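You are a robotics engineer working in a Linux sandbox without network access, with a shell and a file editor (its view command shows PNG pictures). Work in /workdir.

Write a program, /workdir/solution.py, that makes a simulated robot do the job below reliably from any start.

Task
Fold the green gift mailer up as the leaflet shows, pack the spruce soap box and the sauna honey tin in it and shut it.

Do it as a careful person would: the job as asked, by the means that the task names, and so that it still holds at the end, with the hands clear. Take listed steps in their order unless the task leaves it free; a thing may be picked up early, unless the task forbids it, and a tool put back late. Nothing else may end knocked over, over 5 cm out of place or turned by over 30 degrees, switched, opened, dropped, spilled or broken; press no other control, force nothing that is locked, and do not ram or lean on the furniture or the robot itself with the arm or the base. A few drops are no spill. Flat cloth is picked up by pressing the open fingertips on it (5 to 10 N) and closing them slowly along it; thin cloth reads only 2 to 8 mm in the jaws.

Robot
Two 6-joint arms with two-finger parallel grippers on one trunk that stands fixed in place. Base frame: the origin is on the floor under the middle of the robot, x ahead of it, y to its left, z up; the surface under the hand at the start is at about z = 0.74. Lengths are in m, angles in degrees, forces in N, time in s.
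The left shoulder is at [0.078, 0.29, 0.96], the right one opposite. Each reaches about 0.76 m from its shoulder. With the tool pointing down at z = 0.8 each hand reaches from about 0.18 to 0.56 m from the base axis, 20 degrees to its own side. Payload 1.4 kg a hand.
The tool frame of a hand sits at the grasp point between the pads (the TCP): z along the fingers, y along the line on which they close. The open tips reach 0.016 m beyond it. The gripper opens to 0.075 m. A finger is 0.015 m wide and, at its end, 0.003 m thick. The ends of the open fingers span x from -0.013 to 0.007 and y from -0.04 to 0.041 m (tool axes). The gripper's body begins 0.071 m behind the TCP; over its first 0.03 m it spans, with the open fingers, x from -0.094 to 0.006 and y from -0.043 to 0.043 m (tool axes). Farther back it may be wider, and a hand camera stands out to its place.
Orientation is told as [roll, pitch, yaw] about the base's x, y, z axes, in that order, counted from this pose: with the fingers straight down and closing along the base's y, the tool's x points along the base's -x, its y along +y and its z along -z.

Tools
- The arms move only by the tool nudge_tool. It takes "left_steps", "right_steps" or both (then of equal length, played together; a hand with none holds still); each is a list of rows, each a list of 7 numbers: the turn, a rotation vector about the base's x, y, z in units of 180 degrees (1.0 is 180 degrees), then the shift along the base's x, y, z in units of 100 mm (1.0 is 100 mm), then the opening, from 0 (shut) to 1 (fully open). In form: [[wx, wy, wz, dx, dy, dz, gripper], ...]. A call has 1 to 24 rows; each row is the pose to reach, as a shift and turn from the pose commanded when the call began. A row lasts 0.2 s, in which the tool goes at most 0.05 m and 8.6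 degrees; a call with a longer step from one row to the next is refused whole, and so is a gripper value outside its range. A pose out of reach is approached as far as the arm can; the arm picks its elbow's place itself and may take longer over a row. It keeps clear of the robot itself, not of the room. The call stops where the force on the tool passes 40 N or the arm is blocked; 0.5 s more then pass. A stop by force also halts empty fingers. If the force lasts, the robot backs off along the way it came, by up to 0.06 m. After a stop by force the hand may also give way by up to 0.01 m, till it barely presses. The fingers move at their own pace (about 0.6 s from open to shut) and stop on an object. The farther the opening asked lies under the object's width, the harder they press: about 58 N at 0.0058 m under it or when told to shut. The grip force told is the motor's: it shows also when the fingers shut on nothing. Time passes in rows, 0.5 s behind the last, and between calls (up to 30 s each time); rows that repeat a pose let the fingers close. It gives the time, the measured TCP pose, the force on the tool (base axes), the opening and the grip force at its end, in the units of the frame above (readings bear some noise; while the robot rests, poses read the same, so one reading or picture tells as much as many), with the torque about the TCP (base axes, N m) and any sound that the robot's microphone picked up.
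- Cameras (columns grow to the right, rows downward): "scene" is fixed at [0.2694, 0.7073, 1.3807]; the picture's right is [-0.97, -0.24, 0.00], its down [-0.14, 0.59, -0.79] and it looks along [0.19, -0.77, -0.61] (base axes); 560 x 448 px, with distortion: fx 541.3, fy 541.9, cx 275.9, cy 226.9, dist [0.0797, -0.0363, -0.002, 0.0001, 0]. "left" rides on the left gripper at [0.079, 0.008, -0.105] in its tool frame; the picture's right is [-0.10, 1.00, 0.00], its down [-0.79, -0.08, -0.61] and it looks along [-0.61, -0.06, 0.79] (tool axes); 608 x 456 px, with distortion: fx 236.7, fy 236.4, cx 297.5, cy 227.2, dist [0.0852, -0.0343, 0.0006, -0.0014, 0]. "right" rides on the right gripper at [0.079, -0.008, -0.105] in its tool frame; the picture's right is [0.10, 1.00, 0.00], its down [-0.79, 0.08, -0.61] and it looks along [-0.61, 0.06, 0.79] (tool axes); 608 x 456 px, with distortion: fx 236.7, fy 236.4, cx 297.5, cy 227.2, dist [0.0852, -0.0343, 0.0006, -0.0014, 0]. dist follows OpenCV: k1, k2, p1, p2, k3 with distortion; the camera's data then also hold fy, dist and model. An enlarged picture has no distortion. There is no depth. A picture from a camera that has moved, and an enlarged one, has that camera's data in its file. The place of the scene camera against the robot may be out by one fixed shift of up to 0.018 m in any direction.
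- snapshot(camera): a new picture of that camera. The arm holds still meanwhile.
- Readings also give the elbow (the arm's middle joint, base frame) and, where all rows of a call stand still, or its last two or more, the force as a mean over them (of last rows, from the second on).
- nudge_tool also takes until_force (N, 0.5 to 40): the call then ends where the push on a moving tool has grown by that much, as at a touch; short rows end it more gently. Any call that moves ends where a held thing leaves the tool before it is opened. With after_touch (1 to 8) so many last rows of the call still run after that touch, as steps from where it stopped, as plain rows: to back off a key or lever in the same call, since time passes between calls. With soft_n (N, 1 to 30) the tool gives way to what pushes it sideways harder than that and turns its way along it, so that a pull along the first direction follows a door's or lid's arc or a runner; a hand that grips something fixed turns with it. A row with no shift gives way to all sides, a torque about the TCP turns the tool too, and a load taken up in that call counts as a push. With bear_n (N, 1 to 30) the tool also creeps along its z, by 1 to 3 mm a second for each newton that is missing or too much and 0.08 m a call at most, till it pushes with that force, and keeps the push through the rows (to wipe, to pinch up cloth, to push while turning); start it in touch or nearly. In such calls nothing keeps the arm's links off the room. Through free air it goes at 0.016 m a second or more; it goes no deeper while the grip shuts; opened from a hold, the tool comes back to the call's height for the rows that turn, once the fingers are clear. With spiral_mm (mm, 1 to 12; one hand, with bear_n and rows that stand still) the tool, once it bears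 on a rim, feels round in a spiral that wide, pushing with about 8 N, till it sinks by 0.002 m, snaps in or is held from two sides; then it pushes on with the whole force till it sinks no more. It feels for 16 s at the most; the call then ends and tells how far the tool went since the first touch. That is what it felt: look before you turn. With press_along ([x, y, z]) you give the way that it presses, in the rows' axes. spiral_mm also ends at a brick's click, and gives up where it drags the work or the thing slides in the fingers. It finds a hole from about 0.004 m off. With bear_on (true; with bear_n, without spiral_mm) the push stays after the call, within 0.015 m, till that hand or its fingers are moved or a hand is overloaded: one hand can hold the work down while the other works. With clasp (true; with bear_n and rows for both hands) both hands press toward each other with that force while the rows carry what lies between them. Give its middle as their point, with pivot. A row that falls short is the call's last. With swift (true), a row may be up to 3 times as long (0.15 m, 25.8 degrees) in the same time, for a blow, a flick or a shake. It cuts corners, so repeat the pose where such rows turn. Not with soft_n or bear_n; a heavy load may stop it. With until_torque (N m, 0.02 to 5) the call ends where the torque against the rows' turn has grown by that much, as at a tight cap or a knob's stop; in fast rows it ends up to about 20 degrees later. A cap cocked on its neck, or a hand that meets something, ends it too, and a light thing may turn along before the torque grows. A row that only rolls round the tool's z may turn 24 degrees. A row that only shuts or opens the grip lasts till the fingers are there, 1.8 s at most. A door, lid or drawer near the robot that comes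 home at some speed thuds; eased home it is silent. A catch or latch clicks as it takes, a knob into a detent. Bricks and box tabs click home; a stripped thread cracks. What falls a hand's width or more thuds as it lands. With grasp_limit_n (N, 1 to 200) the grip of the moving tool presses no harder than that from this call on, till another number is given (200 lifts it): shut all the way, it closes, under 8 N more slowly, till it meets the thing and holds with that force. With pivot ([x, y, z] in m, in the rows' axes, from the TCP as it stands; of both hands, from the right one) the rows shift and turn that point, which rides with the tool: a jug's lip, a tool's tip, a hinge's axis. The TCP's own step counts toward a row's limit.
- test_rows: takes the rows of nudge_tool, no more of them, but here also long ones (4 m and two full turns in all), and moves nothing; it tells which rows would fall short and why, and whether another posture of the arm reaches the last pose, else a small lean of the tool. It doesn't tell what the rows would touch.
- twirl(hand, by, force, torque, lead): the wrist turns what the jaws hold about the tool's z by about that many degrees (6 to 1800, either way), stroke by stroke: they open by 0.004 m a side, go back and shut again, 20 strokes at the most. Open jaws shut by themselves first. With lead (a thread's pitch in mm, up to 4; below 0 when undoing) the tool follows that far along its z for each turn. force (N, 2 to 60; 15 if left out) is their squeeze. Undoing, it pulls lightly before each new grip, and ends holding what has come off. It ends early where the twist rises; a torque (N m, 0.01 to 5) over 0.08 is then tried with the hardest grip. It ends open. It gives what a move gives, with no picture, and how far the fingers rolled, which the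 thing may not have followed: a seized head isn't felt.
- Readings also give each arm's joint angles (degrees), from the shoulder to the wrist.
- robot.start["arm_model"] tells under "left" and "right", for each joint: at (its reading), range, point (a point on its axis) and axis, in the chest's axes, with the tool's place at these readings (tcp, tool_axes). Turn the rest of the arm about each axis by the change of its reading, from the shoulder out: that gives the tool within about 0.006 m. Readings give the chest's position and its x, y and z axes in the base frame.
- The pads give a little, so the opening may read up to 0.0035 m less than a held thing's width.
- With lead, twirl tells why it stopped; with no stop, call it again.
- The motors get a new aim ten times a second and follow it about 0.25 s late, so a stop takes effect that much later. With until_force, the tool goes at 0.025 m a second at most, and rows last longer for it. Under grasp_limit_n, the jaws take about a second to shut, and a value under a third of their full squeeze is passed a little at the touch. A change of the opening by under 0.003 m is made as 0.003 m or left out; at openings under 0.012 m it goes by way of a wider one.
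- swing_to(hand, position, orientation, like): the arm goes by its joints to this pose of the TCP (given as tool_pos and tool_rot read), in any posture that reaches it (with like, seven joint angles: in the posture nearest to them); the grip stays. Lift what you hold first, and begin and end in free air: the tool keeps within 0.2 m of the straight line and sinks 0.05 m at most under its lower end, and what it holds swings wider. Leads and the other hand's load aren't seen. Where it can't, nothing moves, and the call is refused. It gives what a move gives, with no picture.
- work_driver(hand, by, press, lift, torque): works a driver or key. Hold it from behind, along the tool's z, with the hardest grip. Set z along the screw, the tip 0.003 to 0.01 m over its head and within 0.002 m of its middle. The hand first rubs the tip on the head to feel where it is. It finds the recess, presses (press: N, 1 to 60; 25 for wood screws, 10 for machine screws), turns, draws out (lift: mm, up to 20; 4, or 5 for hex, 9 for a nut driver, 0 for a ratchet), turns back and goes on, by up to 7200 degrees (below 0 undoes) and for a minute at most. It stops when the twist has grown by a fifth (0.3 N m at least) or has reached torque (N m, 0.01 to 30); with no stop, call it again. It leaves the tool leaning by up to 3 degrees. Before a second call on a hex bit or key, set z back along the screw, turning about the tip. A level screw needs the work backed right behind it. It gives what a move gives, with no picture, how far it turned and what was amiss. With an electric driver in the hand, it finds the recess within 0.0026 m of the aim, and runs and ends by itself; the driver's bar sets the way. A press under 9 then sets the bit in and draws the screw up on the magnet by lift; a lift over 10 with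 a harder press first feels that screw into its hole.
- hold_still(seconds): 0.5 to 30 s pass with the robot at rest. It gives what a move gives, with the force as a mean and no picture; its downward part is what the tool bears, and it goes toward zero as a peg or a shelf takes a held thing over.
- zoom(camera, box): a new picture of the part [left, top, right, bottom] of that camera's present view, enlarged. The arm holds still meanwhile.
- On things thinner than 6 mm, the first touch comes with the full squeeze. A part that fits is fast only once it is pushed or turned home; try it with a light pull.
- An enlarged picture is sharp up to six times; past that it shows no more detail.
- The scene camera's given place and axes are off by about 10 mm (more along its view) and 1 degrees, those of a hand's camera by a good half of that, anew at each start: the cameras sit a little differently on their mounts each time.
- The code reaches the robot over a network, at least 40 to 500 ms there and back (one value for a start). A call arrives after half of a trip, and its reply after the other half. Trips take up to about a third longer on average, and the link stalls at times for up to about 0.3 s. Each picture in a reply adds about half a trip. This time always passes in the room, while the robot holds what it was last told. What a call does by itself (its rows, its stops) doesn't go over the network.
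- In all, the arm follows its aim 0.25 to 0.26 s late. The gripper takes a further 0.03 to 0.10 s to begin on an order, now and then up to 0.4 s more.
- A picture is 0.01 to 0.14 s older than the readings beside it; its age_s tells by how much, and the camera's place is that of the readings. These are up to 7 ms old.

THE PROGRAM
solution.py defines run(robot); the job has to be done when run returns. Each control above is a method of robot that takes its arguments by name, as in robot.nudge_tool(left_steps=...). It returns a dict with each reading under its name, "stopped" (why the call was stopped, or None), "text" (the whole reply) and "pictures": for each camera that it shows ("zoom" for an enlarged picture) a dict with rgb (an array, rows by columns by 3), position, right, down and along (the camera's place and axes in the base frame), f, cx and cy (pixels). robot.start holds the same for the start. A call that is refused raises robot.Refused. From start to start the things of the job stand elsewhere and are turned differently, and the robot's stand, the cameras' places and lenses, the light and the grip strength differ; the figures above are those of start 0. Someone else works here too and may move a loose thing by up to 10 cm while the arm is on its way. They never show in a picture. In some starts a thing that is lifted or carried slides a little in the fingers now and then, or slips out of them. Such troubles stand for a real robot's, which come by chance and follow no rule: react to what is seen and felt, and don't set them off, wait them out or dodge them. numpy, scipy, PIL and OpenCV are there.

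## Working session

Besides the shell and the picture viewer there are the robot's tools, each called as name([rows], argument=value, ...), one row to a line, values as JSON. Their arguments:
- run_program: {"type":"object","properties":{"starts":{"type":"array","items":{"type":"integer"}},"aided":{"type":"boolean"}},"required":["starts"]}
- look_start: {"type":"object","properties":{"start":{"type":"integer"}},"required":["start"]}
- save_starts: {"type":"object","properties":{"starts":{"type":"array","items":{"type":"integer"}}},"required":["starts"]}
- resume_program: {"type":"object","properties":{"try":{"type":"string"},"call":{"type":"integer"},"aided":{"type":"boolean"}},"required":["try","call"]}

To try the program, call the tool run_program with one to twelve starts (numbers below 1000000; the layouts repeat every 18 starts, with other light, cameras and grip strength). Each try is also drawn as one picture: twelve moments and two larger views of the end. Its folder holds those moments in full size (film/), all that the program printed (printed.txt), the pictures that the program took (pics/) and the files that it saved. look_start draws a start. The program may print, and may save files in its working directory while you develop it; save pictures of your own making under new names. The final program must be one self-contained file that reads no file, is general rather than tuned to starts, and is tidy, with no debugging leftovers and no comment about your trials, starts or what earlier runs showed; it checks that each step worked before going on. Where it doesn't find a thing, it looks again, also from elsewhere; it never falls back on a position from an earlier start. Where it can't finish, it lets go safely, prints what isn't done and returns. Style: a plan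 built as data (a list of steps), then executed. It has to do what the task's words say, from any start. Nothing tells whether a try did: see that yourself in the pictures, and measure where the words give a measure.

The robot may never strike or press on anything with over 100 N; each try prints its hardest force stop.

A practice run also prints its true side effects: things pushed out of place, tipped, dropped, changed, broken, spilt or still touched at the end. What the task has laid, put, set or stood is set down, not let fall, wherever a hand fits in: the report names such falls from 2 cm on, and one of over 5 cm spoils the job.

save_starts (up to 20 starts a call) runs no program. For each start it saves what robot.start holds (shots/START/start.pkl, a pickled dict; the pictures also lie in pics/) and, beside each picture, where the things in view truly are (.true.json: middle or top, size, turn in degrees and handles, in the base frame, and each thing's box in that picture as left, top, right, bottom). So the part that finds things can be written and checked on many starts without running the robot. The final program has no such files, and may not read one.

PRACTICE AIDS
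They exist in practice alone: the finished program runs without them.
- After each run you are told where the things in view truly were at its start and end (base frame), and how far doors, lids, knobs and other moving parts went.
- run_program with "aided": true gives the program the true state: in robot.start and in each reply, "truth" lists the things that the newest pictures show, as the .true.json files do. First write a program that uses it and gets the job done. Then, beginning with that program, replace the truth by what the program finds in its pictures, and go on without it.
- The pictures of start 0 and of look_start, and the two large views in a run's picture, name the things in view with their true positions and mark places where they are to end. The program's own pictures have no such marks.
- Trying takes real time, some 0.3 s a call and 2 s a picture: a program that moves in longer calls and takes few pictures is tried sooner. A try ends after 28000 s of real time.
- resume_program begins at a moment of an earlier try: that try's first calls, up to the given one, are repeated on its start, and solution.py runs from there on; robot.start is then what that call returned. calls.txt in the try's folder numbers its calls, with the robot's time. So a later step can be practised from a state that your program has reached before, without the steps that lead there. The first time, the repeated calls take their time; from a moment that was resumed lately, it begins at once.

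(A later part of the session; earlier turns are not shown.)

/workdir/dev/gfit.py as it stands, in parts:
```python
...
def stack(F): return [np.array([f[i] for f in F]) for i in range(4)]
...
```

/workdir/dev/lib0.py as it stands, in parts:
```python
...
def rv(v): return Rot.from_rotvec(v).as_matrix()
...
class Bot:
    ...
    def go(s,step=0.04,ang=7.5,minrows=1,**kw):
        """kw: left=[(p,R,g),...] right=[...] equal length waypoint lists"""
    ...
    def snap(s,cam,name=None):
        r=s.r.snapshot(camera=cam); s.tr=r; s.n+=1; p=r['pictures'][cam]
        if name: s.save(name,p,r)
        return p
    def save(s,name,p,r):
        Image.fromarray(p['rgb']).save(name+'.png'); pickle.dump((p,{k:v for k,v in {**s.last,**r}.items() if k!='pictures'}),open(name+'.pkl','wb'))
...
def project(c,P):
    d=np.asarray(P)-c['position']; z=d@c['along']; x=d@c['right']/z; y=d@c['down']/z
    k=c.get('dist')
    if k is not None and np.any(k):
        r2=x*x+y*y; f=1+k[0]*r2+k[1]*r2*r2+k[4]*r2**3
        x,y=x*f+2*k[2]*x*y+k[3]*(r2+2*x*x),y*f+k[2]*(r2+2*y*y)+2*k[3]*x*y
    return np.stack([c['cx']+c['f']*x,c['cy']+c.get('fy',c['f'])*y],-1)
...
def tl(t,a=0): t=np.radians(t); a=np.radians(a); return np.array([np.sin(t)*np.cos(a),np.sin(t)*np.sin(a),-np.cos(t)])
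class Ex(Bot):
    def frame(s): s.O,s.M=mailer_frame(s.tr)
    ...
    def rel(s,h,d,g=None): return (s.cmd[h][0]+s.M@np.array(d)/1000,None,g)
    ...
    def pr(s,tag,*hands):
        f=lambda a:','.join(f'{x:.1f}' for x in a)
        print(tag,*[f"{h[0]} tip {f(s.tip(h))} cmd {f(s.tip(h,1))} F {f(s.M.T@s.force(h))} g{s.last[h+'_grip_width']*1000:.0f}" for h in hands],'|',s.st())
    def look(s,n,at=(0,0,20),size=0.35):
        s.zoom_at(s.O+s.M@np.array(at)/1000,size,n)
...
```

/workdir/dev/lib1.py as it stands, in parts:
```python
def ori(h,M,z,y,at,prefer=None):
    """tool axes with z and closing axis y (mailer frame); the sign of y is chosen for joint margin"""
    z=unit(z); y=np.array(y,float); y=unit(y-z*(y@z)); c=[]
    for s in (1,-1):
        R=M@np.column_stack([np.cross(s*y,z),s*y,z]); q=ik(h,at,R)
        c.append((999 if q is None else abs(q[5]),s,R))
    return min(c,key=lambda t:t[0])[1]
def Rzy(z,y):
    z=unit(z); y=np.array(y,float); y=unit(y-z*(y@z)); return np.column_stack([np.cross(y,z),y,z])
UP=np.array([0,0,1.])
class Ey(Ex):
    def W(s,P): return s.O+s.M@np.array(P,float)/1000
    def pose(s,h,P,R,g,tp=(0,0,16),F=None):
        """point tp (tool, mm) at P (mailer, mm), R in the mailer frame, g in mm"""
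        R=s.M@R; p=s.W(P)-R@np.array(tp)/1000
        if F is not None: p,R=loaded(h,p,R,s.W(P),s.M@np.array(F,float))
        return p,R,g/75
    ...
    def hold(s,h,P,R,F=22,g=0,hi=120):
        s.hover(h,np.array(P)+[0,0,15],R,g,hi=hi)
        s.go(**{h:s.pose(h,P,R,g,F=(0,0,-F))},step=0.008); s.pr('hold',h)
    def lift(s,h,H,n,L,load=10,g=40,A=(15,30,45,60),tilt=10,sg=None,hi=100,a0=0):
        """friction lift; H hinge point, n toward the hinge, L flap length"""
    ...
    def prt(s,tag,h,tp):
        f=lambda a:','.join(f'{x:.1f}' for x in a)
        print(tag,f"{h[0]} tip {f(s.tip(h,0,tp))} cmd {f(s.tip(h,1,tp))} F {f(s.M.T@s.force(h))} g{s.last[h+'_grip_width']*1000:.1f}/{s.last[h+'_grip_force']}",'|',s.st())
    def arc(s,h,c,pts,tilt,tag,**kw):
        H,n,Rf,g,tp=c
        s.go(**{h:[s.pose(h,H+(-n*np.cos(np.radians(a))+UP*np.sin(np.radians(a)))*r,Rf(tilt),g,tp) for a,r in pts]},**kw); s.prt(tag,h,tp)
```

```bash
cd /workdir; ls; ls dev; cat dev/lib0.py; cat dev/kin.py; cat dev/lib1.py
```

```text
L
__pycache__
dev
pics
runs
shots
solution.py
start0
v
e1.py
e2.py
e3.py
e4.py
e5.py
g1.py
g2.py
gfit.py
gfit0.py
gfit1.py
gfit2.py
gfit3.py
go.sh
guard.pkl
guard2.pkl
guard_x.npy
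guard_x0.npy
guard_x1.npy
kfit.py
kin.py
last.sh
lib0.py
lib1.py
mont.py
t.py
import numpy as np, pickle, cv2
from PIL import Image
from scipy.spatial.transform import Rotation as Rot
np.set_printoptions(precision=4,suppress=True,linewidth=200)
R0=np.diag([-1.,1,-1])
def rpy(r,p,y): return Rot.from_euler('xyz',[r,p,y],degrees=True).as_matrix()@R0
def torpy(R): return Rot.from_matrix(R@R0).as_euler('xyz',degrees=True)
def rv(v): return Rot.from_rotvec(v).as_matrix()
def lg(R): return Rot.from_matrix(R).as_rotvec()
def unit(v): v=np.array(v,float); return v/np.linalg.norm(v)
def axes(z,x):
    z=unit(z); x=np.array(x,float); x=unit(x-z*(x@z)); return np.column_stack([x,np.cross(z,x),z])
REC=[]
class Bot:
    def __init__(s,robot):
        s.r=robot; s.last=s.tr=robot.start; s.cmd={}; s.g={}; s.n=0
        for h in ('left','right'):
            s.cmd[h]=s.meas(h); s.g[h]=s.last[h+'_grip_width']/0.075
            s.g[h]=min(1,max(0,s.g[h]))
    def meas(s,h): return np.array(s.last[h+'_tool_pos']),rpy(*s.last[h+'_tool_rot'])
    def force(s,h): return np.array(s.last[h+'_ft_force'])
    def go(s,step=0.04,ang=7.5,minrows=1,**kw):
        """kw: left=[(p,R,g),...] right=[...] equal length waypoint lists"""
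        paths={h:kw.pop(h) for h in ('left','right') if h in kw}
        paths={h:(p if isinstance(p,list) else [p]) for h,p in paths.items()}
        cur={h:(*s.cmd[h],s.g[h]) for h in paths}; rows={h:[] for h in paths}
        for i in range(len(next(iter(paths.values())))):
            n=minrows; tg={}
            for h in paths:
                p,R,g=paths[h][i]; p=cur[h][0] if p is None else np.array(p,float); R=cur[h][1] if R is None else R; g=cur[h][2] if g is None else g
                tg[h]=(p,R,g)
                n=max(n,int(np.ceil(np.linalg.norm(p-cur[h][0])/step-1e-9)),int(np.ceil(np.degrees(np.linalg.norm(lg(R@cur[h][1].T)))/ang-1e-9)))
            for h in paths:
                p0,Ra,g0=cur[h]; p,R,g=tg[h]; w=lg(R@Ra.T)
                for k in range(1,n+1): t=k/n; rows[h].append((p0+(p-p0)*t,rv(w*t)@Ra,g0+(g-g0)*t))
                cur[h]=tg[h]
        N=len(next(iter(rows.values())))
        for h in rows:
            m=[margin(h,p,R) for p,R,g in rows[h]]
            if min(m)<0: print('   margin',h,min(m),np.argmin(m),N,ik(h,*rows[h][int(np.argmin(m))][:2]))
        for a in range(0,N,24):
            args={}
            for h in rows:
                p0,Ra=s.cmd[h]
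                args[h+'_steps']=[[*map(float,lg(R@Ra.T)/np.pi),*map(float,(p-p0)*10),float(min(1,max(0,g)))] for p,R,g in rows[h][a:a+24]]
            s.last=s.tr=s.r.nudge_tool(**args,**kw); s.n+=1
            for h in rows:
                p,R,g=rows[h][a:a+24][-1]; s.cmd[h]=(p,R); s.g[h]=g
            short=False
            REC.append((dict(s.cmd),{k:v for k,v in s.last.items() if k not in('pictures','text')},kw)); pickle.dump(REC,open('rec.pkl','wb'))
            for k in s.last:
                if 'reach' in k: print('   !',k[:5],s.last[k][:100]); short=True
            if s.last['stopped'] or short:
                if s.last['stopped']: print('   stopped:',str(s.last['stopped'])[:110])
                for h in rows: s.cmd[h]=s.meas(h)
                break
        return s.last
    def show(s,tag='',hands=('left','right')):
        for h in hands:
            p,R=s.meas(h)
            print(f"{tag} t={s.last['clock']} {h[0]} pos {p} err_mm {np.round((p-s.cmd[h][0])*1000,1)} rerr {np.round(np.degrees(lg(R@s.cmd[h][1].T)),1)} F {s.force(h)} g {s.last[h+'_grip_width']} {s.last[h+'_grip_force']}")
    def snap(s,cam,name=None):
        r=s.r.snapshot(camera=cam); s.tr=r; s.n+=1; p=r['pictures'][cam]
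        if name: s.save(name,p,r)
        return p
    def save(s,name,p,r):
        Image.fromarray(p['rgb']).save(name+'.png'); pickle.dump((p,{k:v for k,v in {**s.last,**r}.items() if k!='pictures'}),open(name+'.pkl','wb'))
    def zoom_at(s,P,size,name=None,cam='scene'):
        c=s.r.start['pictures']['scene'] if cam=='scene' and 'scene' in s.r.start['pictures'] else s.campic(cam)
        u=project(c,np.array([P]))[0]; d=(np.array(P)-c['position'])@c['along']; hw=c['f']*size/d/2
        H,W=c['rgb'].shape[:2]; hh=hw*H/W; hw=min(hw,W/2); hh=min(hh,H/2)
        x=np.clip(u[0],hw,W-hw); y=np.clip(u[1],hh,H-hh)
        r=s.r.zoom(camera=cam,box=[int(x-hw),int(y-hh),int(x+hw),int(y+hh)]); s.tr=r; s.n+=1; p=r['pictures']['zoom']
        if name: s.save(name,p,r)
        return p
    def campic(s,cam):
        if cam=='scene':
            if not hasattr(s,'sc'): s.sc=s.snap('scene')
            return s.sc
        return s.snap(cam)
    def angles(s):
        return {t['name'][18:]:t['now'] for t in s.tr.get('truth',[]) if 'now' in t}
def project(c,P):
    d=np.asarray(P)-c['position']; z=d@c['along']; x=d@c['right']/z; y=d@c['down']/z
    k=c.get('dist')
    if k is not None and np.any(k):
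        r2=x*x+y*y; f=1+k[0]*r2+k[1]*r2*r2+k[4]*r2**3
        x,y=x*f+2*k[2]*x*y+k[3]*(r2+2*x*x),y*f+k[2]*(r2+2*y*y)+2*k[3]*x*y
    return np.stack([c['cx']+c['f']*x,c['cy']+c.get('fy',c['f'])*y],-1)
def thing(r,name):
    for t in r.get('truth',[]):
        if t['name']==name: return t
def mailer_frame(r):
    m=thing(r,'green gift mailer'); a=np.radians(m['yaw']+90)
    return np.array([*m['centre'][:2],0.74]),rv([0,0,a])
import builtins
_log=[]
def print(*a):
    with open('log.txt','a') as f: builtins.print(*a,file=f)
ABBR={'front wall':'F','back wall':'B','lid':'L','tuck flap':'T','left front ear':'lfe','right front ear':'rfe','left back ear':'lbe','right back ear':'rbe','left outer wall':'lo','right outer wall':'ro','left wall top':'lt','right wall top':'rt','left inner wall':'li','right inner wall':'ri','left lid wing':'lw','right lid wing':'rw'}
def tl(t,a=0): t=np.radians(t); a=np.radians(a); return np.array([np.sin(t)*np.cos(a),np.sin(t)*np.sin(a),-np.cos(t)])
class Ex(Bot):
    def frame(s): s.O,s.M=mailer_frame(s.tr)
    def T(s,u,v,w,z,x,g=0,tip=(0,0,16)):
        R=s.M@axes(z,x); return (s.O+s.M@np.array([u,v,w])/1000-R@np.array(tip)/1000,R,g)
    def tip(s,h,cmd=False,tip=(0,0,16)):
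        p,R=s.cmd[h] if cmd else s.meas(h); return s.M.T@(p+R@np.array(tip)/1000-s.O)*1000
    def rel(s,h,d,g=None): return (s.cmd[h][0]+s.M@np.array(d)/1000,None,g)
    def st(s):
        m=thing(s.tr,'green gift mailer'); o=' '.join(f'{ABBR[k]}={v:.0f}' for k,v in s.angles().items() if abs(v)>0.5)
        if m: o+=f" M{np.round(s.M.T@(np.array(m['centre'])-s.O)*1000).astype(int)} y{m['yaw']:.0f} t{m['tilt']}"
        return o
    def pr(s,tag,*hands):
        f=lambda a:','.join(f'{x:.1f}' for x in a)
        print(tag,*[f"{h[0]} tip {f(s.tip(h))} cmd {f(s.tip(h,1))} F {f(s.M.T@s.force(h))} g{s.last[h+'_grip_width']*1000:.0f}" for h in hands],'|',s.st())
    def look(s,n,at=(0,0,20),size=0.35):
        s.zoom_at(s.O+s.M@np.array(at)/1000,size,n)
    def TF(s,h,u,v,w,z,x,g,tp,F):
        p,R,g=s.T(u,v,w,z,x,g,tp); return (*loaded(h,p,R,p+R@np.array(tp)/1000,s.M@np.array(F,float)),g)
BASE={'left':np.array([0.06,0.3,0.96]),'right':np.array([0.06,-0.3,0.96])}
L1,L2,L3,LT,XT,OFF=0.264,0.2522,0.0739,0.1664,0.0437,np.radians(13.76)
QLO=np.array([-148,-88,2,-88,2,-118.]); QHI=np.array([173,118,175,88,178,118.])
def ik(h,p,R):
    W=p-LT*R[:,2]-XT*R[:,0]-BASE[h]
    az=np.arctan2(W[1],W[0]); e=np.array([np.cos(az),np.sin(az),0]); n=np.array([-e[1],e[0],0]); z=R[:,2]
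    phi=np.arctan2(z@e,z[2])%(2*np.pi); lat=np.arcsin(np.clip(z@n,-1,1))
    r=np.hypot(W[0],W[1])-0.02-L3*np.sin(phi); hh=W[2]-L3*np.cos(phi); d=np.hypot(r,hh)
    c=(d*d-L1*L1-L2*L2)/(2*L1*L2)
    if abs(c)>1: return None
    bend=np.arccos(c); q2=np.arctan2(r,hh)-np.arctan2(L2*np.sin(bend),L1+L2*c); q3=bend+OFF
    x0=e*np.cos(phi)-np.array([0,0,np.sin(phi)]); y0=np.cross(z,x0)
    roll=np.arctan2(R[:,0]@y0,R[:,0]@x0); s=1 if h=='left' else -1
    return np.degrees([-s*az,q2,q3,phi-q2-q3,np.pi/2+s*lat,-s*roll])
def margin(h,p,R):
    q=ik(h,p,R)
    return -99 if q is None else min((q-QLO).min(),(QHI-q).min(),q[2]-25)
def fk(h,q,jac=False):
    q=np.radians(q); s=1 if h=='left' else -1; az=-s*q[0]; e=np.array([np.cos(az),np.sin(az),0]); n=np.array([-e[1],e[0],0]); up=np.array([0,0,1.])
    d=lambda a:e*np.sin(a)+up*np.cos(a)
    P2=BASE[h]+0.02*e; P3=P2+L1*d(q[1]); P4=P3+L2*d(q[1]+q[2]-OFF); phi=q[1]+q[2]+q[3]; W=P4+L3*d(phi)
    lat=s*(q[4]-np.pi/2); z=d(phi)*np.cos(lat)+n*np.sin(lat); x0=d(phi+np.pi/2); roll=-s*q[5]
    x=x0*np.cos(roll)+np.cross(z,x0)*np.sin(roll); R=np.column_stack([x,np.cross(z,x),z]); p=W+LT*z+XT*x
    if not jac: return p,R
    return p,R,np.array([BASE[h],P2,P3,P4,W,W]),np.array([-s*up,n,n,n,-s*x0,-s*z])
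KP=np.array([280,300,250,35,13,8.])
def loaded(h,p,R,at,F):
    q=ik(h,p,R); _,_,P,A=fk(h,q,True)
    tau=np.cross(A,at-P)@F
    return fk(h,q+np.degrees(tau/KP))
def ori(h,M,z,y,at,prefer=None):
    """tool axes with z and closing axis y (mailer frame); the sign of y is chosen for joint margin"""
    z=unit(z); y=np.array(y,float); y=unit(y-z*(y@z)); c=[]
    for s in (1,-1):
        R=M@np.column_stack([np.cross(s*y,z),s*y,z]); q=ik(h,at,R)
        c.append((999 if q is None else abs(q[5]),s,R))
    return min(c,key=lambda t:t[0])[1]
def Rzy(z,y):
    z=unit(z); y=np.array(y,float); y=unit(y-z*(y@z)); return np.column_stack([np.cross(y,z),y,z])
UP=np.array([0,0,1.])
class Ey(Ex):
    def W(s,P): return s.O+s.M@np.array(P,float)/1000
    def pose(s,h,P,R,g,tp=(0,0,16),F=None):
        """point tp (tool, mm) at P (mailer, mm), R in the mailer frame, g in mm"""
        R=s.M@R; p=s.W(P)-R@np.array(tp)/1000
        if F is not None: p,R=loaded(h,p,R,s.W(P),s.M@np.array(F,float))
        return p,R,g/75
    def hover(s,h,P,R,g,tp=(0,0,16),hi=120):
        cur=s.cmd[h]; t=s.pose(h,P,R,g,tp); top=0.74+hi/1000+0.016
        a=cur[0].copy(); a[2]=max(a[2],top); b=t[0].copy(); b[2]=max(b[2],top)
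        s.go(**{h:[(a,None,None),(b,t[1],t[2]),t]})
    def settle(s,h,P,R,g,tp):
        t=s.pose(h,P,R,g,tp); s.go(**{h:t},minrows=2)
        e=t[0]-s.meas(h)[0]; return s.M.T@e*1000
    def hold(s,h,P,R,F=22,g=0,hi=120):
        s.hover(h,np.array(P)+[0,0,15],R,g,hi=hi)
        s.go(**{h:s.pose(h,P,R,g,F=(0,0,-F))},step=0.008); s.pr('hold',h)
    def lift(s,h,H,n,L,load=10,g=40,A=(15,30,45,60),tilt=10,sg=None,hi=100,a0=0):
        """friction lift; H hinge point, n toward the hinge, L flap length"""
        H=np.array(H,float); n=np.array(n,float); E=H-n*L
        zf=lambda t:n*np.sin(np.radians(t))-UP*np.cos(np.radians(t))
        sg=sg or ori(h,s.M,zf(tilt),n,s.W(E)); Rf=lambda t:Rzy(zf(t),sg*n); tp=(0,-sg*g/2,16)
        s.hover(h,E-n*10+UP*14,Rf(tilt),g,tp,hi)
        z=2.
        for k in range(6):
            s.go(**{h:s.pose(h,E-n*10+UP*z,Rf(tilt),g,tp)},step=0.005); fz=s.force(h)[2]
            if fz>5: break
            z-=3
        z0=s.tip(h,tp=tp)[2]; z=z0-2; s.prt('table',h,tp)
        for f in np.linspace(0,load,4)[1:]:
            s.go(**{h:s.pose(h,E+UP*z,Rf(tilt),g,tp,F=n*f)},step=0.008)
            z-=np.clip((5-s.force(h)[2])/3,-2,2)+max(0,s.tip(h,tp=tp)[2]-z0-1)
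        s.prt(f'push{f}',h,tp)
        s.go(**{h:[s.pose(h,H+(-n*np.cos(a)+UP*np.sin(a))*L+UP*z0,Rf(tilt),g,tp,F=load*np.cos(a)*n) for a in np.radians(A)]},step=0.05,ang=8.5); s.prt(f'arc{A[-1]}',h,tp)
        return H+UP*z0,n,Rf,g,tp
    def tip(s,h,cmd=False,tp=(0,0,16)): return Ex.tip(s,h,cmd,tp)
    def prt(s,tag,h,tp):
        f=lambda a:','.join(f'{x:.1f}' for x in a)
        print(tag,f"{h[0]} tip {f(s.tip(h,0,tp))} cmd {f(s.tip(h,1,tp))} F {f(s.M.T@s.force(h))} g{s.last[h+'_grip_width']*1000:.1f}/{s.last[h+'_grip_force']}",'|',s.st())
    def arc(s,h,c,pts,tilt,tag,**kw):
        H,n,Rf,g,tp=c
        s.go(**{h:[s.pose(h,H+(-n*np.cos(np.radians(a))+UP*np.sin(np.radians(a)))*r,Rf(tilt),g,tp) for a,r in pts]},**kw); s.prt(tag,h,tp)
```

```bash
cd /workdir/dev; cat e5.py; cat go.sh last.sh mont.py; cat gfit2.py | head -120; ls /workdir/start0/pics
```

```text
def trial(s,h,H,n,L,tilt,lean,load,back=False,g=30):
    H=np.array(H,float); n=np.array(n,float); E=H-n*L; t=np.cross(UP,n)
    z=n*np.sin(np.radians(tilt))-UP*np.cos(np.radians(tilt)); sg=ori(h,s.M,z,n,s.W(E))
    R=rv(n*np.radians(lean))@Rzy(z,sg*n); x=7 if R[2,0]<0 else -8
    tp=(x if lean else 0,-sg*g/2,16) if not back else (x if lean else 0,sg*3,16); g=0 if back else g
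    s.go(**{h:[s.pose(h,E-n*10+UP*25,R,g,tp)]}); z=4.
    for k in range(6):
        s.go(**{h:s.pose(h,E-n*10+UP*z,R,g,tp)},step=0.008)
        if s.force(h)[2]>5: break
        z-=3
    z0=s.tip(h,tp=tp)[2]; z=z0-2
    for f in np.linspace(0,load,4)[1:]:
        s.go(**{h:s.pose(h,E+UP*z,R,g,tp,F=n*f)},step=0.008)
        z-=np.clip((6-s.force(h)[2])/3,-2,2)
    o=[]
    for k in range(12):
        p=s.tip(h,tp=tp); a=s.angles().get('front wall',-1); o.append(f"{p[2]-z0:.1f}/{a:.1f}/{s.last[h+'_grip_force']:.1f}")
        if k==0: u0=p[0]
        if p[0]>u0+8 or a>11: break
        z+=2; s.go(**{h:s.pose(h,E+UP*z,R,g,tp,F=n*load)})
    print(f'tilt {tilt} lean {lean} back {back} z0 {z0:.1f} u {u0:.0f}:',' '.join(o))
    s.go(**{h:s.pose(h,E-n*15+UP*20,R,g,tp)})
def run(robot):
    b=Ey(robot); b.frame()
    b.go(left=(np.array([.30,.2,.95]),None,None))
    z=tl(35,150); Rh=Rzy(z,np.array([1,0,0])*ori('right',b.M,z,[1,0,0],b.W([40,20,0])))
    b.hold('right',[15,25,3],Rh,27)
    b.go(left=(np.array([.24,.05,.85]),None,None)); b.snap('scene')
    for tilt,lean,back in [(12,0,0),(0,0,0),(-8,0,0),(25,0,0),(5,10,0),(5,-10,0),(20,0,1),(8,0,1)]:
        trial(b,'left',[-54,40,0],[1,0,0],60,tilt,lean,11,back)
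cat lib0.py kin.py "$@" > ../solution.py; python3 -m py_compile ../solution.py; date
cd /workdir; p=$(ls -d runs/* | tail -1 | sed 's/_start.*//'); date
for d in ${p}_*; do rm -f L; ln -s $d L; echo $d; tail -8 $d/printed.txt | cut -c1-300; cut -c1-240 $d/log.txt | tail -n ${1:-200}; done
import sys,numpy as np
from PIL import Image,ImageDraw
def mont(files,out,cols=3,w=560,label=True):
    ims=[]
    for f in files:
        im=Image.open(f).convert('RGB'); im=im.resize((w,int(w*0.78)),Image.LANCZOS)
        if label: ImageDraw.Draw(im).text((3,3),f.split('/')[-1][:-4],fill=(255,255,0),stroke_width=1,stroke_fill=(0,0,0))
        ims.append(np.array(im))
    while len(ims)%cols: ims.append(ims[0]*0)
    Image.fromarray(np.vstack([np.hstack(ims[i:i+cols]) for i in range(0,len(ims),cols)])).save(out)
if __name__=='__main__': mont(sys.argv[3:],'/workdir/v/m.png',int(sys.argv[1]),int(sys.argv[2]))
exec(open('gfit.py').read().split('# capsules')[0])
import collections
def links(h,p,R):
    _,_,P,A=frames(h,p,R); s=1 if h=='left' else -1; n=A[1]
    d3=unit(P[3]-P[2]); d4=unit(P[4]-P[3]); x0=-s*A[4]; z=R[:,2]
    F=[(P[3],np.cross(n,d3),s*n,d3),(P[4],x0,s*n,d4),(P[4],x0,s*np.cross(z,x0),z),(p,R[:,0],s*R[:,1],z)]
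    return np.array(F)
Bd,Ok,Wd=[],[],[]
for kind,g,mv,fx,P,r,why,s,a,other in D:
    if kind!='arm' or other: continue
    o='left' if mv=='right' else 'right'; F=links(o,*fx)
    if 'other' in why and r>1:
        d=unit(P[0][0]-P[1][0]); Bd.append((F,links(mv,P[r-1][0]+d*max(0,s-0.004),P[0][1])))
    if why=='none':
        Ok+=[(F,links(mv,*P[i][:2])) for i in (14,19,23)]; Wd.append((mv,np.linalg.norm(Ok[-1][0][1,0]-Ok[-1][1][1,0])))
Bd,Ok=np.array(Bd),np.array(Ok)
print(sorted([(round(w*1000),m) for m,w in Wd])[:12])
LK=[0,1,1,1,2,2,3]
x0=np.array([[0,0,-150,0,0,-20,40],[0,-20,-74,0,20,-74,50],[-20,0,0,20,0,0,50],[30,0,-40,30,0,0,40],[-20,0,0,20,0,0,50],[0,0,0,0,0,50,40],[-44,0,-150,-44,0,-100,10]],float).ravel()
def caps(F,x):
    C=x.reshape(-1,7)/1000; F=F[:,LK]
    return F[:,:,0]+np.einsum('nkij,ki->nkj',F[:,:,1:],C[:,:3]),F[:,:,0]+np.einsum('nkij,ki->nkj',F[:,:,1:],C[:,3:6]),C[:,6]
def dist(S,x,full=False):
    a,b,r=caps(S[:,0],x); c,d,_=caps(S[:,1],x)
    M=(segd(a[:,:,None],b[:,:,None],c[:,None],d[:,None])-r[:,None]-r[None])*1000
    return M if full else M.min((1,2))
best=None
rng=np.random.default_rng(0)
for k in range(4):
    xs=x0+rng.normal(0,8*(k>0),len(x0))
    r=least_squares(lambda x:np.r_[dist(Bd,x),np.minimum(dist(Ok,x),0),(x-x0)*0.05],xs,loss='cauchy',f_scale=4,max_nfev=60)
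    print(r.cost)
    if best is None or r.cost<best.cost: best=r
x=best.x
print(np.percentile(dist(Bd,x),[1,5,10,25,50,75,90,95,99]).round(1),np.percentile(dist(Ok,x),[0,1,5]).round(1)); print(x.reshape(-1,7).round())
M=dist(Bd,x,True); k=M.reshape(len(M),-1).argmin(1)
print(collections.Counter(tuple(sorted(map(int,divmod(i,7)))) for i in k).most_common(10))
np.save('guard_x.npy',x)
000_left.json
000_left.png
000_right.json
000_right.png
000_scene.json
000_scene.png
```

View /workdir/start0/pics/000_scene.png

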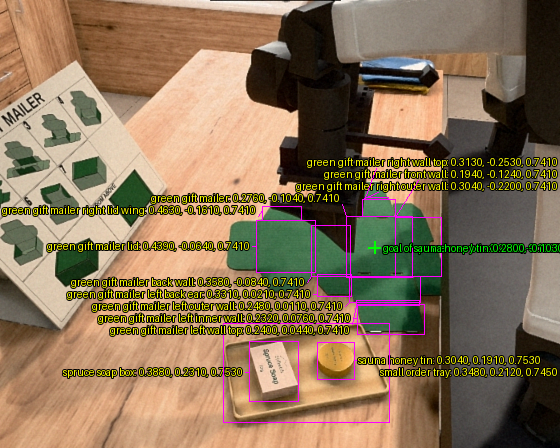

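```bash
cd /workdir; ls v | head -50; ls runs | tail -8; cat shots/0/pics/000_scene.true.json | head -c 5000; cat dev/e4.py
```

```text
leaf.png
m.png
scenes0.png
scenes1.png
019_start13
020_start11
020_start13
021_start11
021_start13
021_start17
022_start11
022_start13
{"time_s": 0.0, "things": [{"name": "green gift mailer", "centre": [0.276, -0.104, 0.741], "size": [0.176, 0.108, 0.003], "yaw": -76.0, "tilt": 0, "foot_top_z": [0.74, 0.743], "box": [346, 216, 412, 277]}, {"name": "spruce soap box", "centre": [0.388, 0.231, 0.753], "size": [0.08, 0.05, 0.019], "yaw": 119.0, "tilt": 0, "foot_top_z": [0.744, 0.763], "box": [249, 341, 298, 401]}, {"name": "green gift mailer inside", "top": [0.28, -0.103, 0.743], "size": [0.132, 0.081], "yaw": -76.0}, {"name": "sauna honey tin", "centre": [0.304, 0.191, 0.753], "size": [0.054, 0.054, 0.018], "yaw": 109.0, "tilt": 0, "foot_top_z": [0.744, 0.762], "box": [317, 342, 354, 379]}, {"name": "green gift mailer back wall", "centre": [0.358, -0.084, 0.741], "moves": "turns", "axis": [0.24, -0.97, 0.0], "pivot": [0.329, -0.092, 0.741], "now": -0.0, "shut_open": [90.0, 0.0], "box": [311, 225, 350, 276]}, {"name": "green gift mailer right back ear", "centre": [0.383, -0.19, 0.741], "handles": [[0.383, -0.209, 0.741]], "moves": "turns", "axis": [-0.97, -0.24, 0.0], "pivot": [0.379, -0.167, 0.741], "now": 0.0, "shut_open": [90.0, 0.0]}, {"name": "green gift mailer left back ear", "centre": [0.331, 0.021, 0.741], "handles": [[0.323, 0.038, 0.741]], "moves": "turns", "axis": [0.97, 0.24, 0.0], "pivot": [0.339, -0.002, 0.741], "now": 0.0, "shut_open": [90.0, 0.0], "box": [317, 274, 351, 296]}, {"name": "small order tray", "centre": [0.348, 0.212, 0.745], "size": [0.13, 0.22, 0.011], "yaw": 115.0, "tilt": 0, "foot_top_z": [0.74, 0.751], "box":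 [223, 323, 389, 422]}, {"name": "green gift mailer lid", "centre": [0.439, -0.064, 0.741], "moves": "turns", "axis": [0.24, -0.97, 0.0], "pivot": [0.388, -0.077, 0.741], "now": -0.0, "shut_open": [90.0, 0.0], "box": [256, 220, 315, 272]}, {"name": "green gift mailer right outer wall", "centre": [0.304, -0.22, 0.741], "moves": "turns", "axis": [-0.97, -0.24, 0.0], "pivot": [0.297, -0.19, 0.741], "now": -0.0, "shut_open": [90.0, 0.0], "box": [362, 199, 395, 216]}, {"name": "green gift mailer front wall", "centre": [0.194, -0.124, 0.741], "moves": "turns", "axis": [-0.24, 0.97, 0.0], "pivot": [0.224, -0.117, 0.741], "now": 0.0, "shut_open": [90.0, 0.0], "box": [395, 217, 441, 276]}, {"name": "green gift mailer left outer wall", "centre": [0.248, 0.011, 0.741], "moves": "turns", "axis": [0.97, 0.24, 0.0], "pivot": [0.255, -0.019, 0.741], "now": -0.0, "shut_open": [90.0, 0.0], "box": [349, 276, 420, 302]}, {"name": "green gift mailer left inner wall", "centre": [0.232, 0.076, 0.741], "handles": [[0.226, 0.098, 0.741]], "moves": "turns", "axis": [0.97, 0.24, 0.0], "pivot": [0.239, 0.047, 0.741], "now": 0.0, "shut_open": [90.0, 0.0], "box": [357, 304, 424, 334]}, {"name": "green gift mailer left wall top", "centre": [0.24, 0.044, 0.741], "moves": "turns", "axis": [0.97, 0.24, 0.0], "pivot": [0.24, 0.041, 0.741], "now": 0.0, "shut_open": [90.0, 0.0], "box": [356, 300, 419, 305]}, {"name": "green gift mailer right lid wing", "centre": [0.463, -0.161, 0.741], "handles": [[0.478, -0.179, 0.741]], "moves": "turns", "axis": [-0.97, -0.24, 0.0], "pivot": [0.455, -0.14, 0.741], "now": 0.0, "shut_open": [90.0, 0.0], "box": [262, 206, 301, 220]}, {"name": "green gift mailer right wall top", "centre": [0.313, -0.253, 0.741], "moves": "turns", "axis": [-0.97, -0.24, 0.0], "pivot": [0.312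, -0.249, 0.741], "now": 0.0, "shut_open": [90.0, 0.0], "box": [365, 197, 388, 199]}]}def run(robot):
    b=Ey(robot); b.frame()
    b.go(left=(np.array([.30,.2,.95]),None,None))
    z=tl(35,150); Rh=Rzy(z,np.array([1,0,0])*ori('right',b.M,z,[1,0,0],b.W([40,20,0])))
    b.hold('right',[15,25,3],Rh,27)
    v=0 if b.O[0]<0.36 else 1 if b.O[0]<0.38 else 2
    A=[(20,40,60),range(5,61,5),(20,40,60)][v]; tilt=[12,12,-3][v]
    c=b.lift('left',[-54,40,0],[1,0,0],60,load=14,tilt=tilt,A=A,hi=40)
    b.look('a1',(-40,0,20),0.4)
    b.go(left=[b.pose('left',[-125,40,45],c[2](tilt),40,c[4])]); b.pr('off','left')
    if b.angles()['front wall']<12:
        c=b.lift('left',[-54,40,0],[1,0,0],60,load=8,tilt=20,A=A,hi=30)
        b.go(left=[b.pose('left',[-125,40,45],c[2](tilt),40,c[4])]); b.pr('off','left')
```

```bash
cd /workdir/dev; cat > top.py <<'E'
exec(open('lib0.py').read().split('import builtins')[0])
ims=[]
for s in range(18):
    st=pickle.load(open(f'../shots/{s}/start.pkl','rb')); c=st['pictures']['scene']
    X,Y=np.meshgrid(np.linspace(0.85,0.05,240),np.linspace(0.45,-0.65,330),indexing='ij')
    uv=project(c,np.stack([X,Y,X*0+0.74],-1).reshape(-1,3)).reshape(240,330,2).astype(np.float32)
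    im=cv2.remap(np.ascontiguousarray(c['rgb']),uv[...,0],uv[...,1],cv2.INTER_LINEAR)
    for x in (0.2,0.4,0.6): r=int((0.85-x)*300); im[r,::4]=(255,0,0)
    for y in (0.2,0,-0.2,-0.4): r=int((0.45-y)*300); im[::4,r]=(255,0,0)
    cv2.putText(im,str(s),(3,16),0,0.6,(255,255,0),2); ims.append(im)
ims+= [ims[0]*0]*2
Image.fromarray(np.vstack([np.hstack(ims[i:i+5]) for i in range(0,20,5)])).save('../v/top.png')
E
python3 top.py
```

```text
(no output)
```

View /workdir/v/top.png

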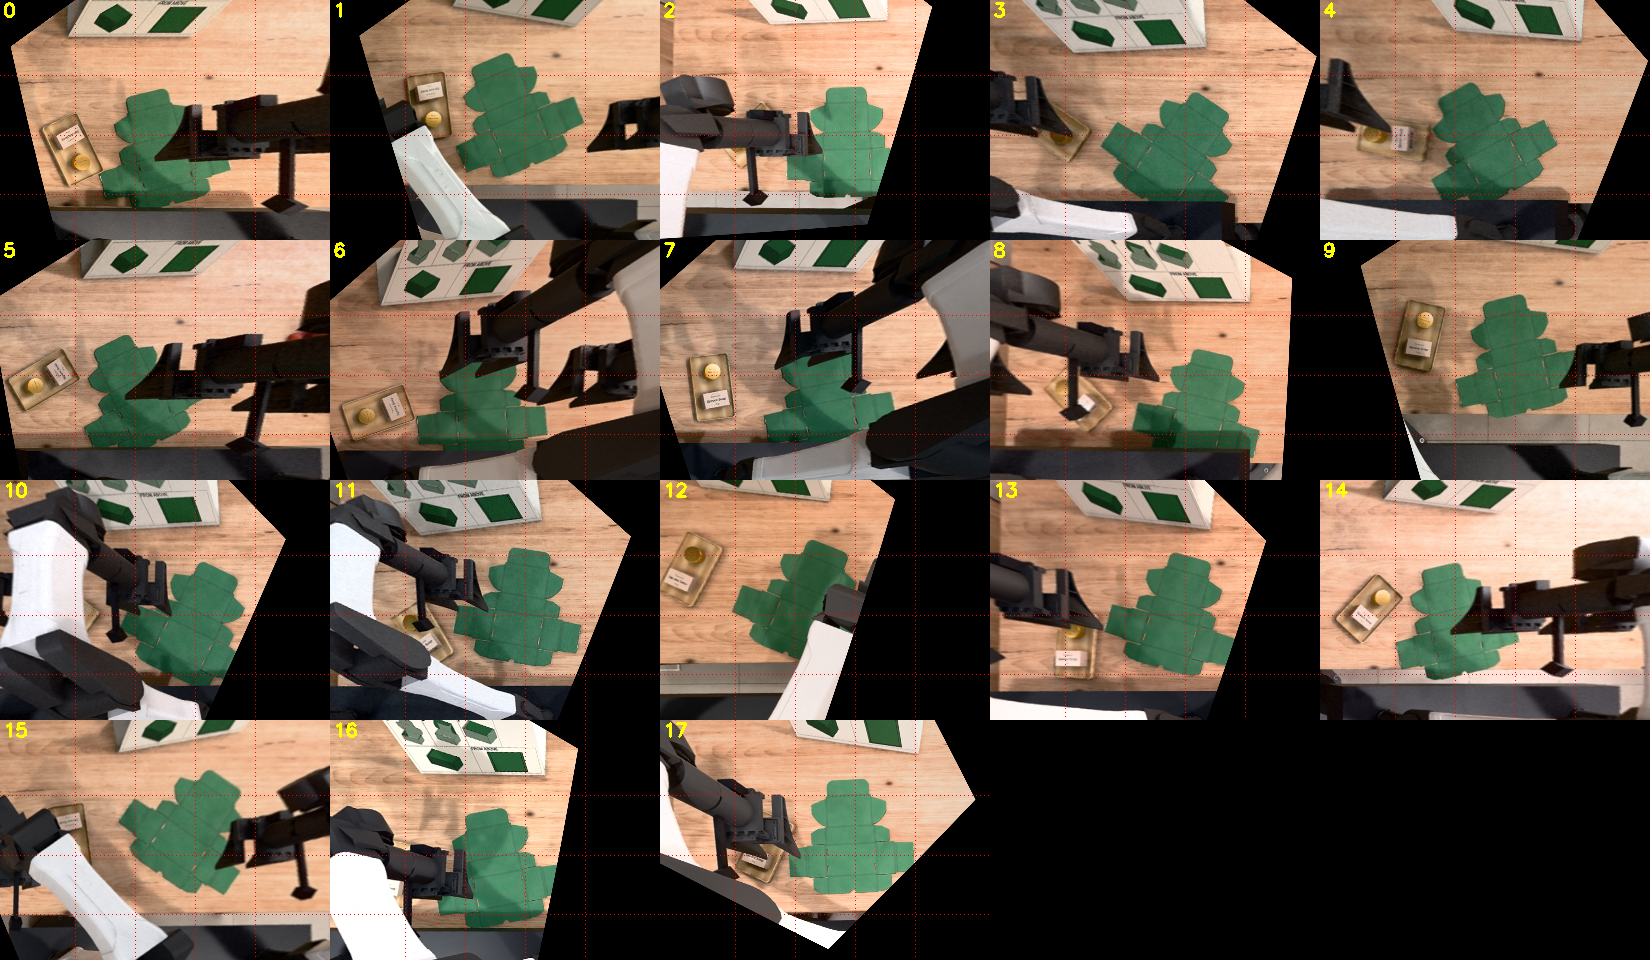

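```bash
cd /workdir/dev; cat > e6.py <<'E'
def pol(H,n,a,r): return np.array(H,float)+(-np.array(n,float)*np.cos(np.radians(a))+UP*np.sin(np.radians(a)))*r
def run(robot):
    b=Ey(robot); b.frame(); U=np.array([1.,0,0])
    b.go(left=(np.array([.30,.25,.95]),None,None),right=(np.array([.35,-.35,.95]),None,None)); b.snap('scene')
    z=tl(28,115); Rh=Rzy(z,U*ori('right',b.M,z,U,b.W([80,0,0])))
    b.hold('right',[78,15,3],Rh,20)
    c=b.lift('left',[54,35,0],U,168,load=6,tilt=12,A=(8,16,24),hi=60); H,n,Rf,g,tp=c
    for a,r in [(40,166),(55,160),(68,150),(72,143)]:
        b.arc('left',c,[(a,r)],12,f'a{a}')
    b.look('a1',(0,0,60),0.45)
    P=pol(H,U,72,143)
    b.go(left=[b.pose('left',P+U*(3-gg/40*3),Rf(12),gg,(0,tp[1]*gg/40,16)) for gg in (30,20,10,0,0)]); b.prt('pinch','left',(0,0,16))
    b.go(right=[b.rel('right',[10,-10,40]),b.rel('right',[30,-120,120])])
    b.pr('rel','left')
    t0=(0,0,16)
    for a,t in [(50,8),(25,4),(10,0),(3,0),(0,0)]:
        b.go(left=b.pose('left',pol(H,U,a,108)+UP*38,Rf(t),0,t0)); b.prt(f'low{a}','left',t0)
    b.look('a2',(0,0,60),0.45)
    z=tl(35,90); Rh=Rzy(z,np.array([0,1.,0])*ori('right',b.M,z,[0,1,0],b.W([25,0,0])))
    b.hold('right',[25,-15,3],Rh,27,hi=60)
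    sg=-np.sign(tp[1]); HF=np.array([-54,55,H[2]]); R=lambda t:rv(-U*np.radians(20))@Rf(t)
    b.go(left=[b.pose('left',pol(HF,U,85,48)-UP*5-np.array([0,10,0]),Rf(0),40,tp),b.pose('left',pol(HF,U,85,48),R(0),40,tp)]); b.prt('open','left',tp)
    for a in (105,120,135,150,165,180,195):
        b.go(left=b.pose('left',pol(HF,U,a,48),R(0),40,tp,F=(5*np.sin(np.radians(a)),0,5*np.cos(np.radians(a))))); b.prt(f'over{a}','left',tp)
    b.look('a3',(0,0,60),0.45)
    for a in (150,120,100,80,60):
        b.go(left=b.pose('left',pol(HF,U,a,48),R(0),40,tp)); b.prt(f'back{a}','left',tp)
    for a in (100,120,140):
        b.go(left=b.pose('left',pol(HF,U,a,48),R(0),40,tp,F=(5*np.sin(np.radians(a)),0,5*np.cos(np.radians(a))))); b.prt(f'again{a}','left',tp)
    b.go(left=[b.pose('left',pol(HF,U,90,48),R(0),40,tp),b.pose('left',pol(HF,U,90,100),R(0),40,tp)]); b.prt('off','left',tp)
E
sh go.sh lib1.py e6.py
```

```text
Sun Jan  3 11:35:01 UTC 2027
```

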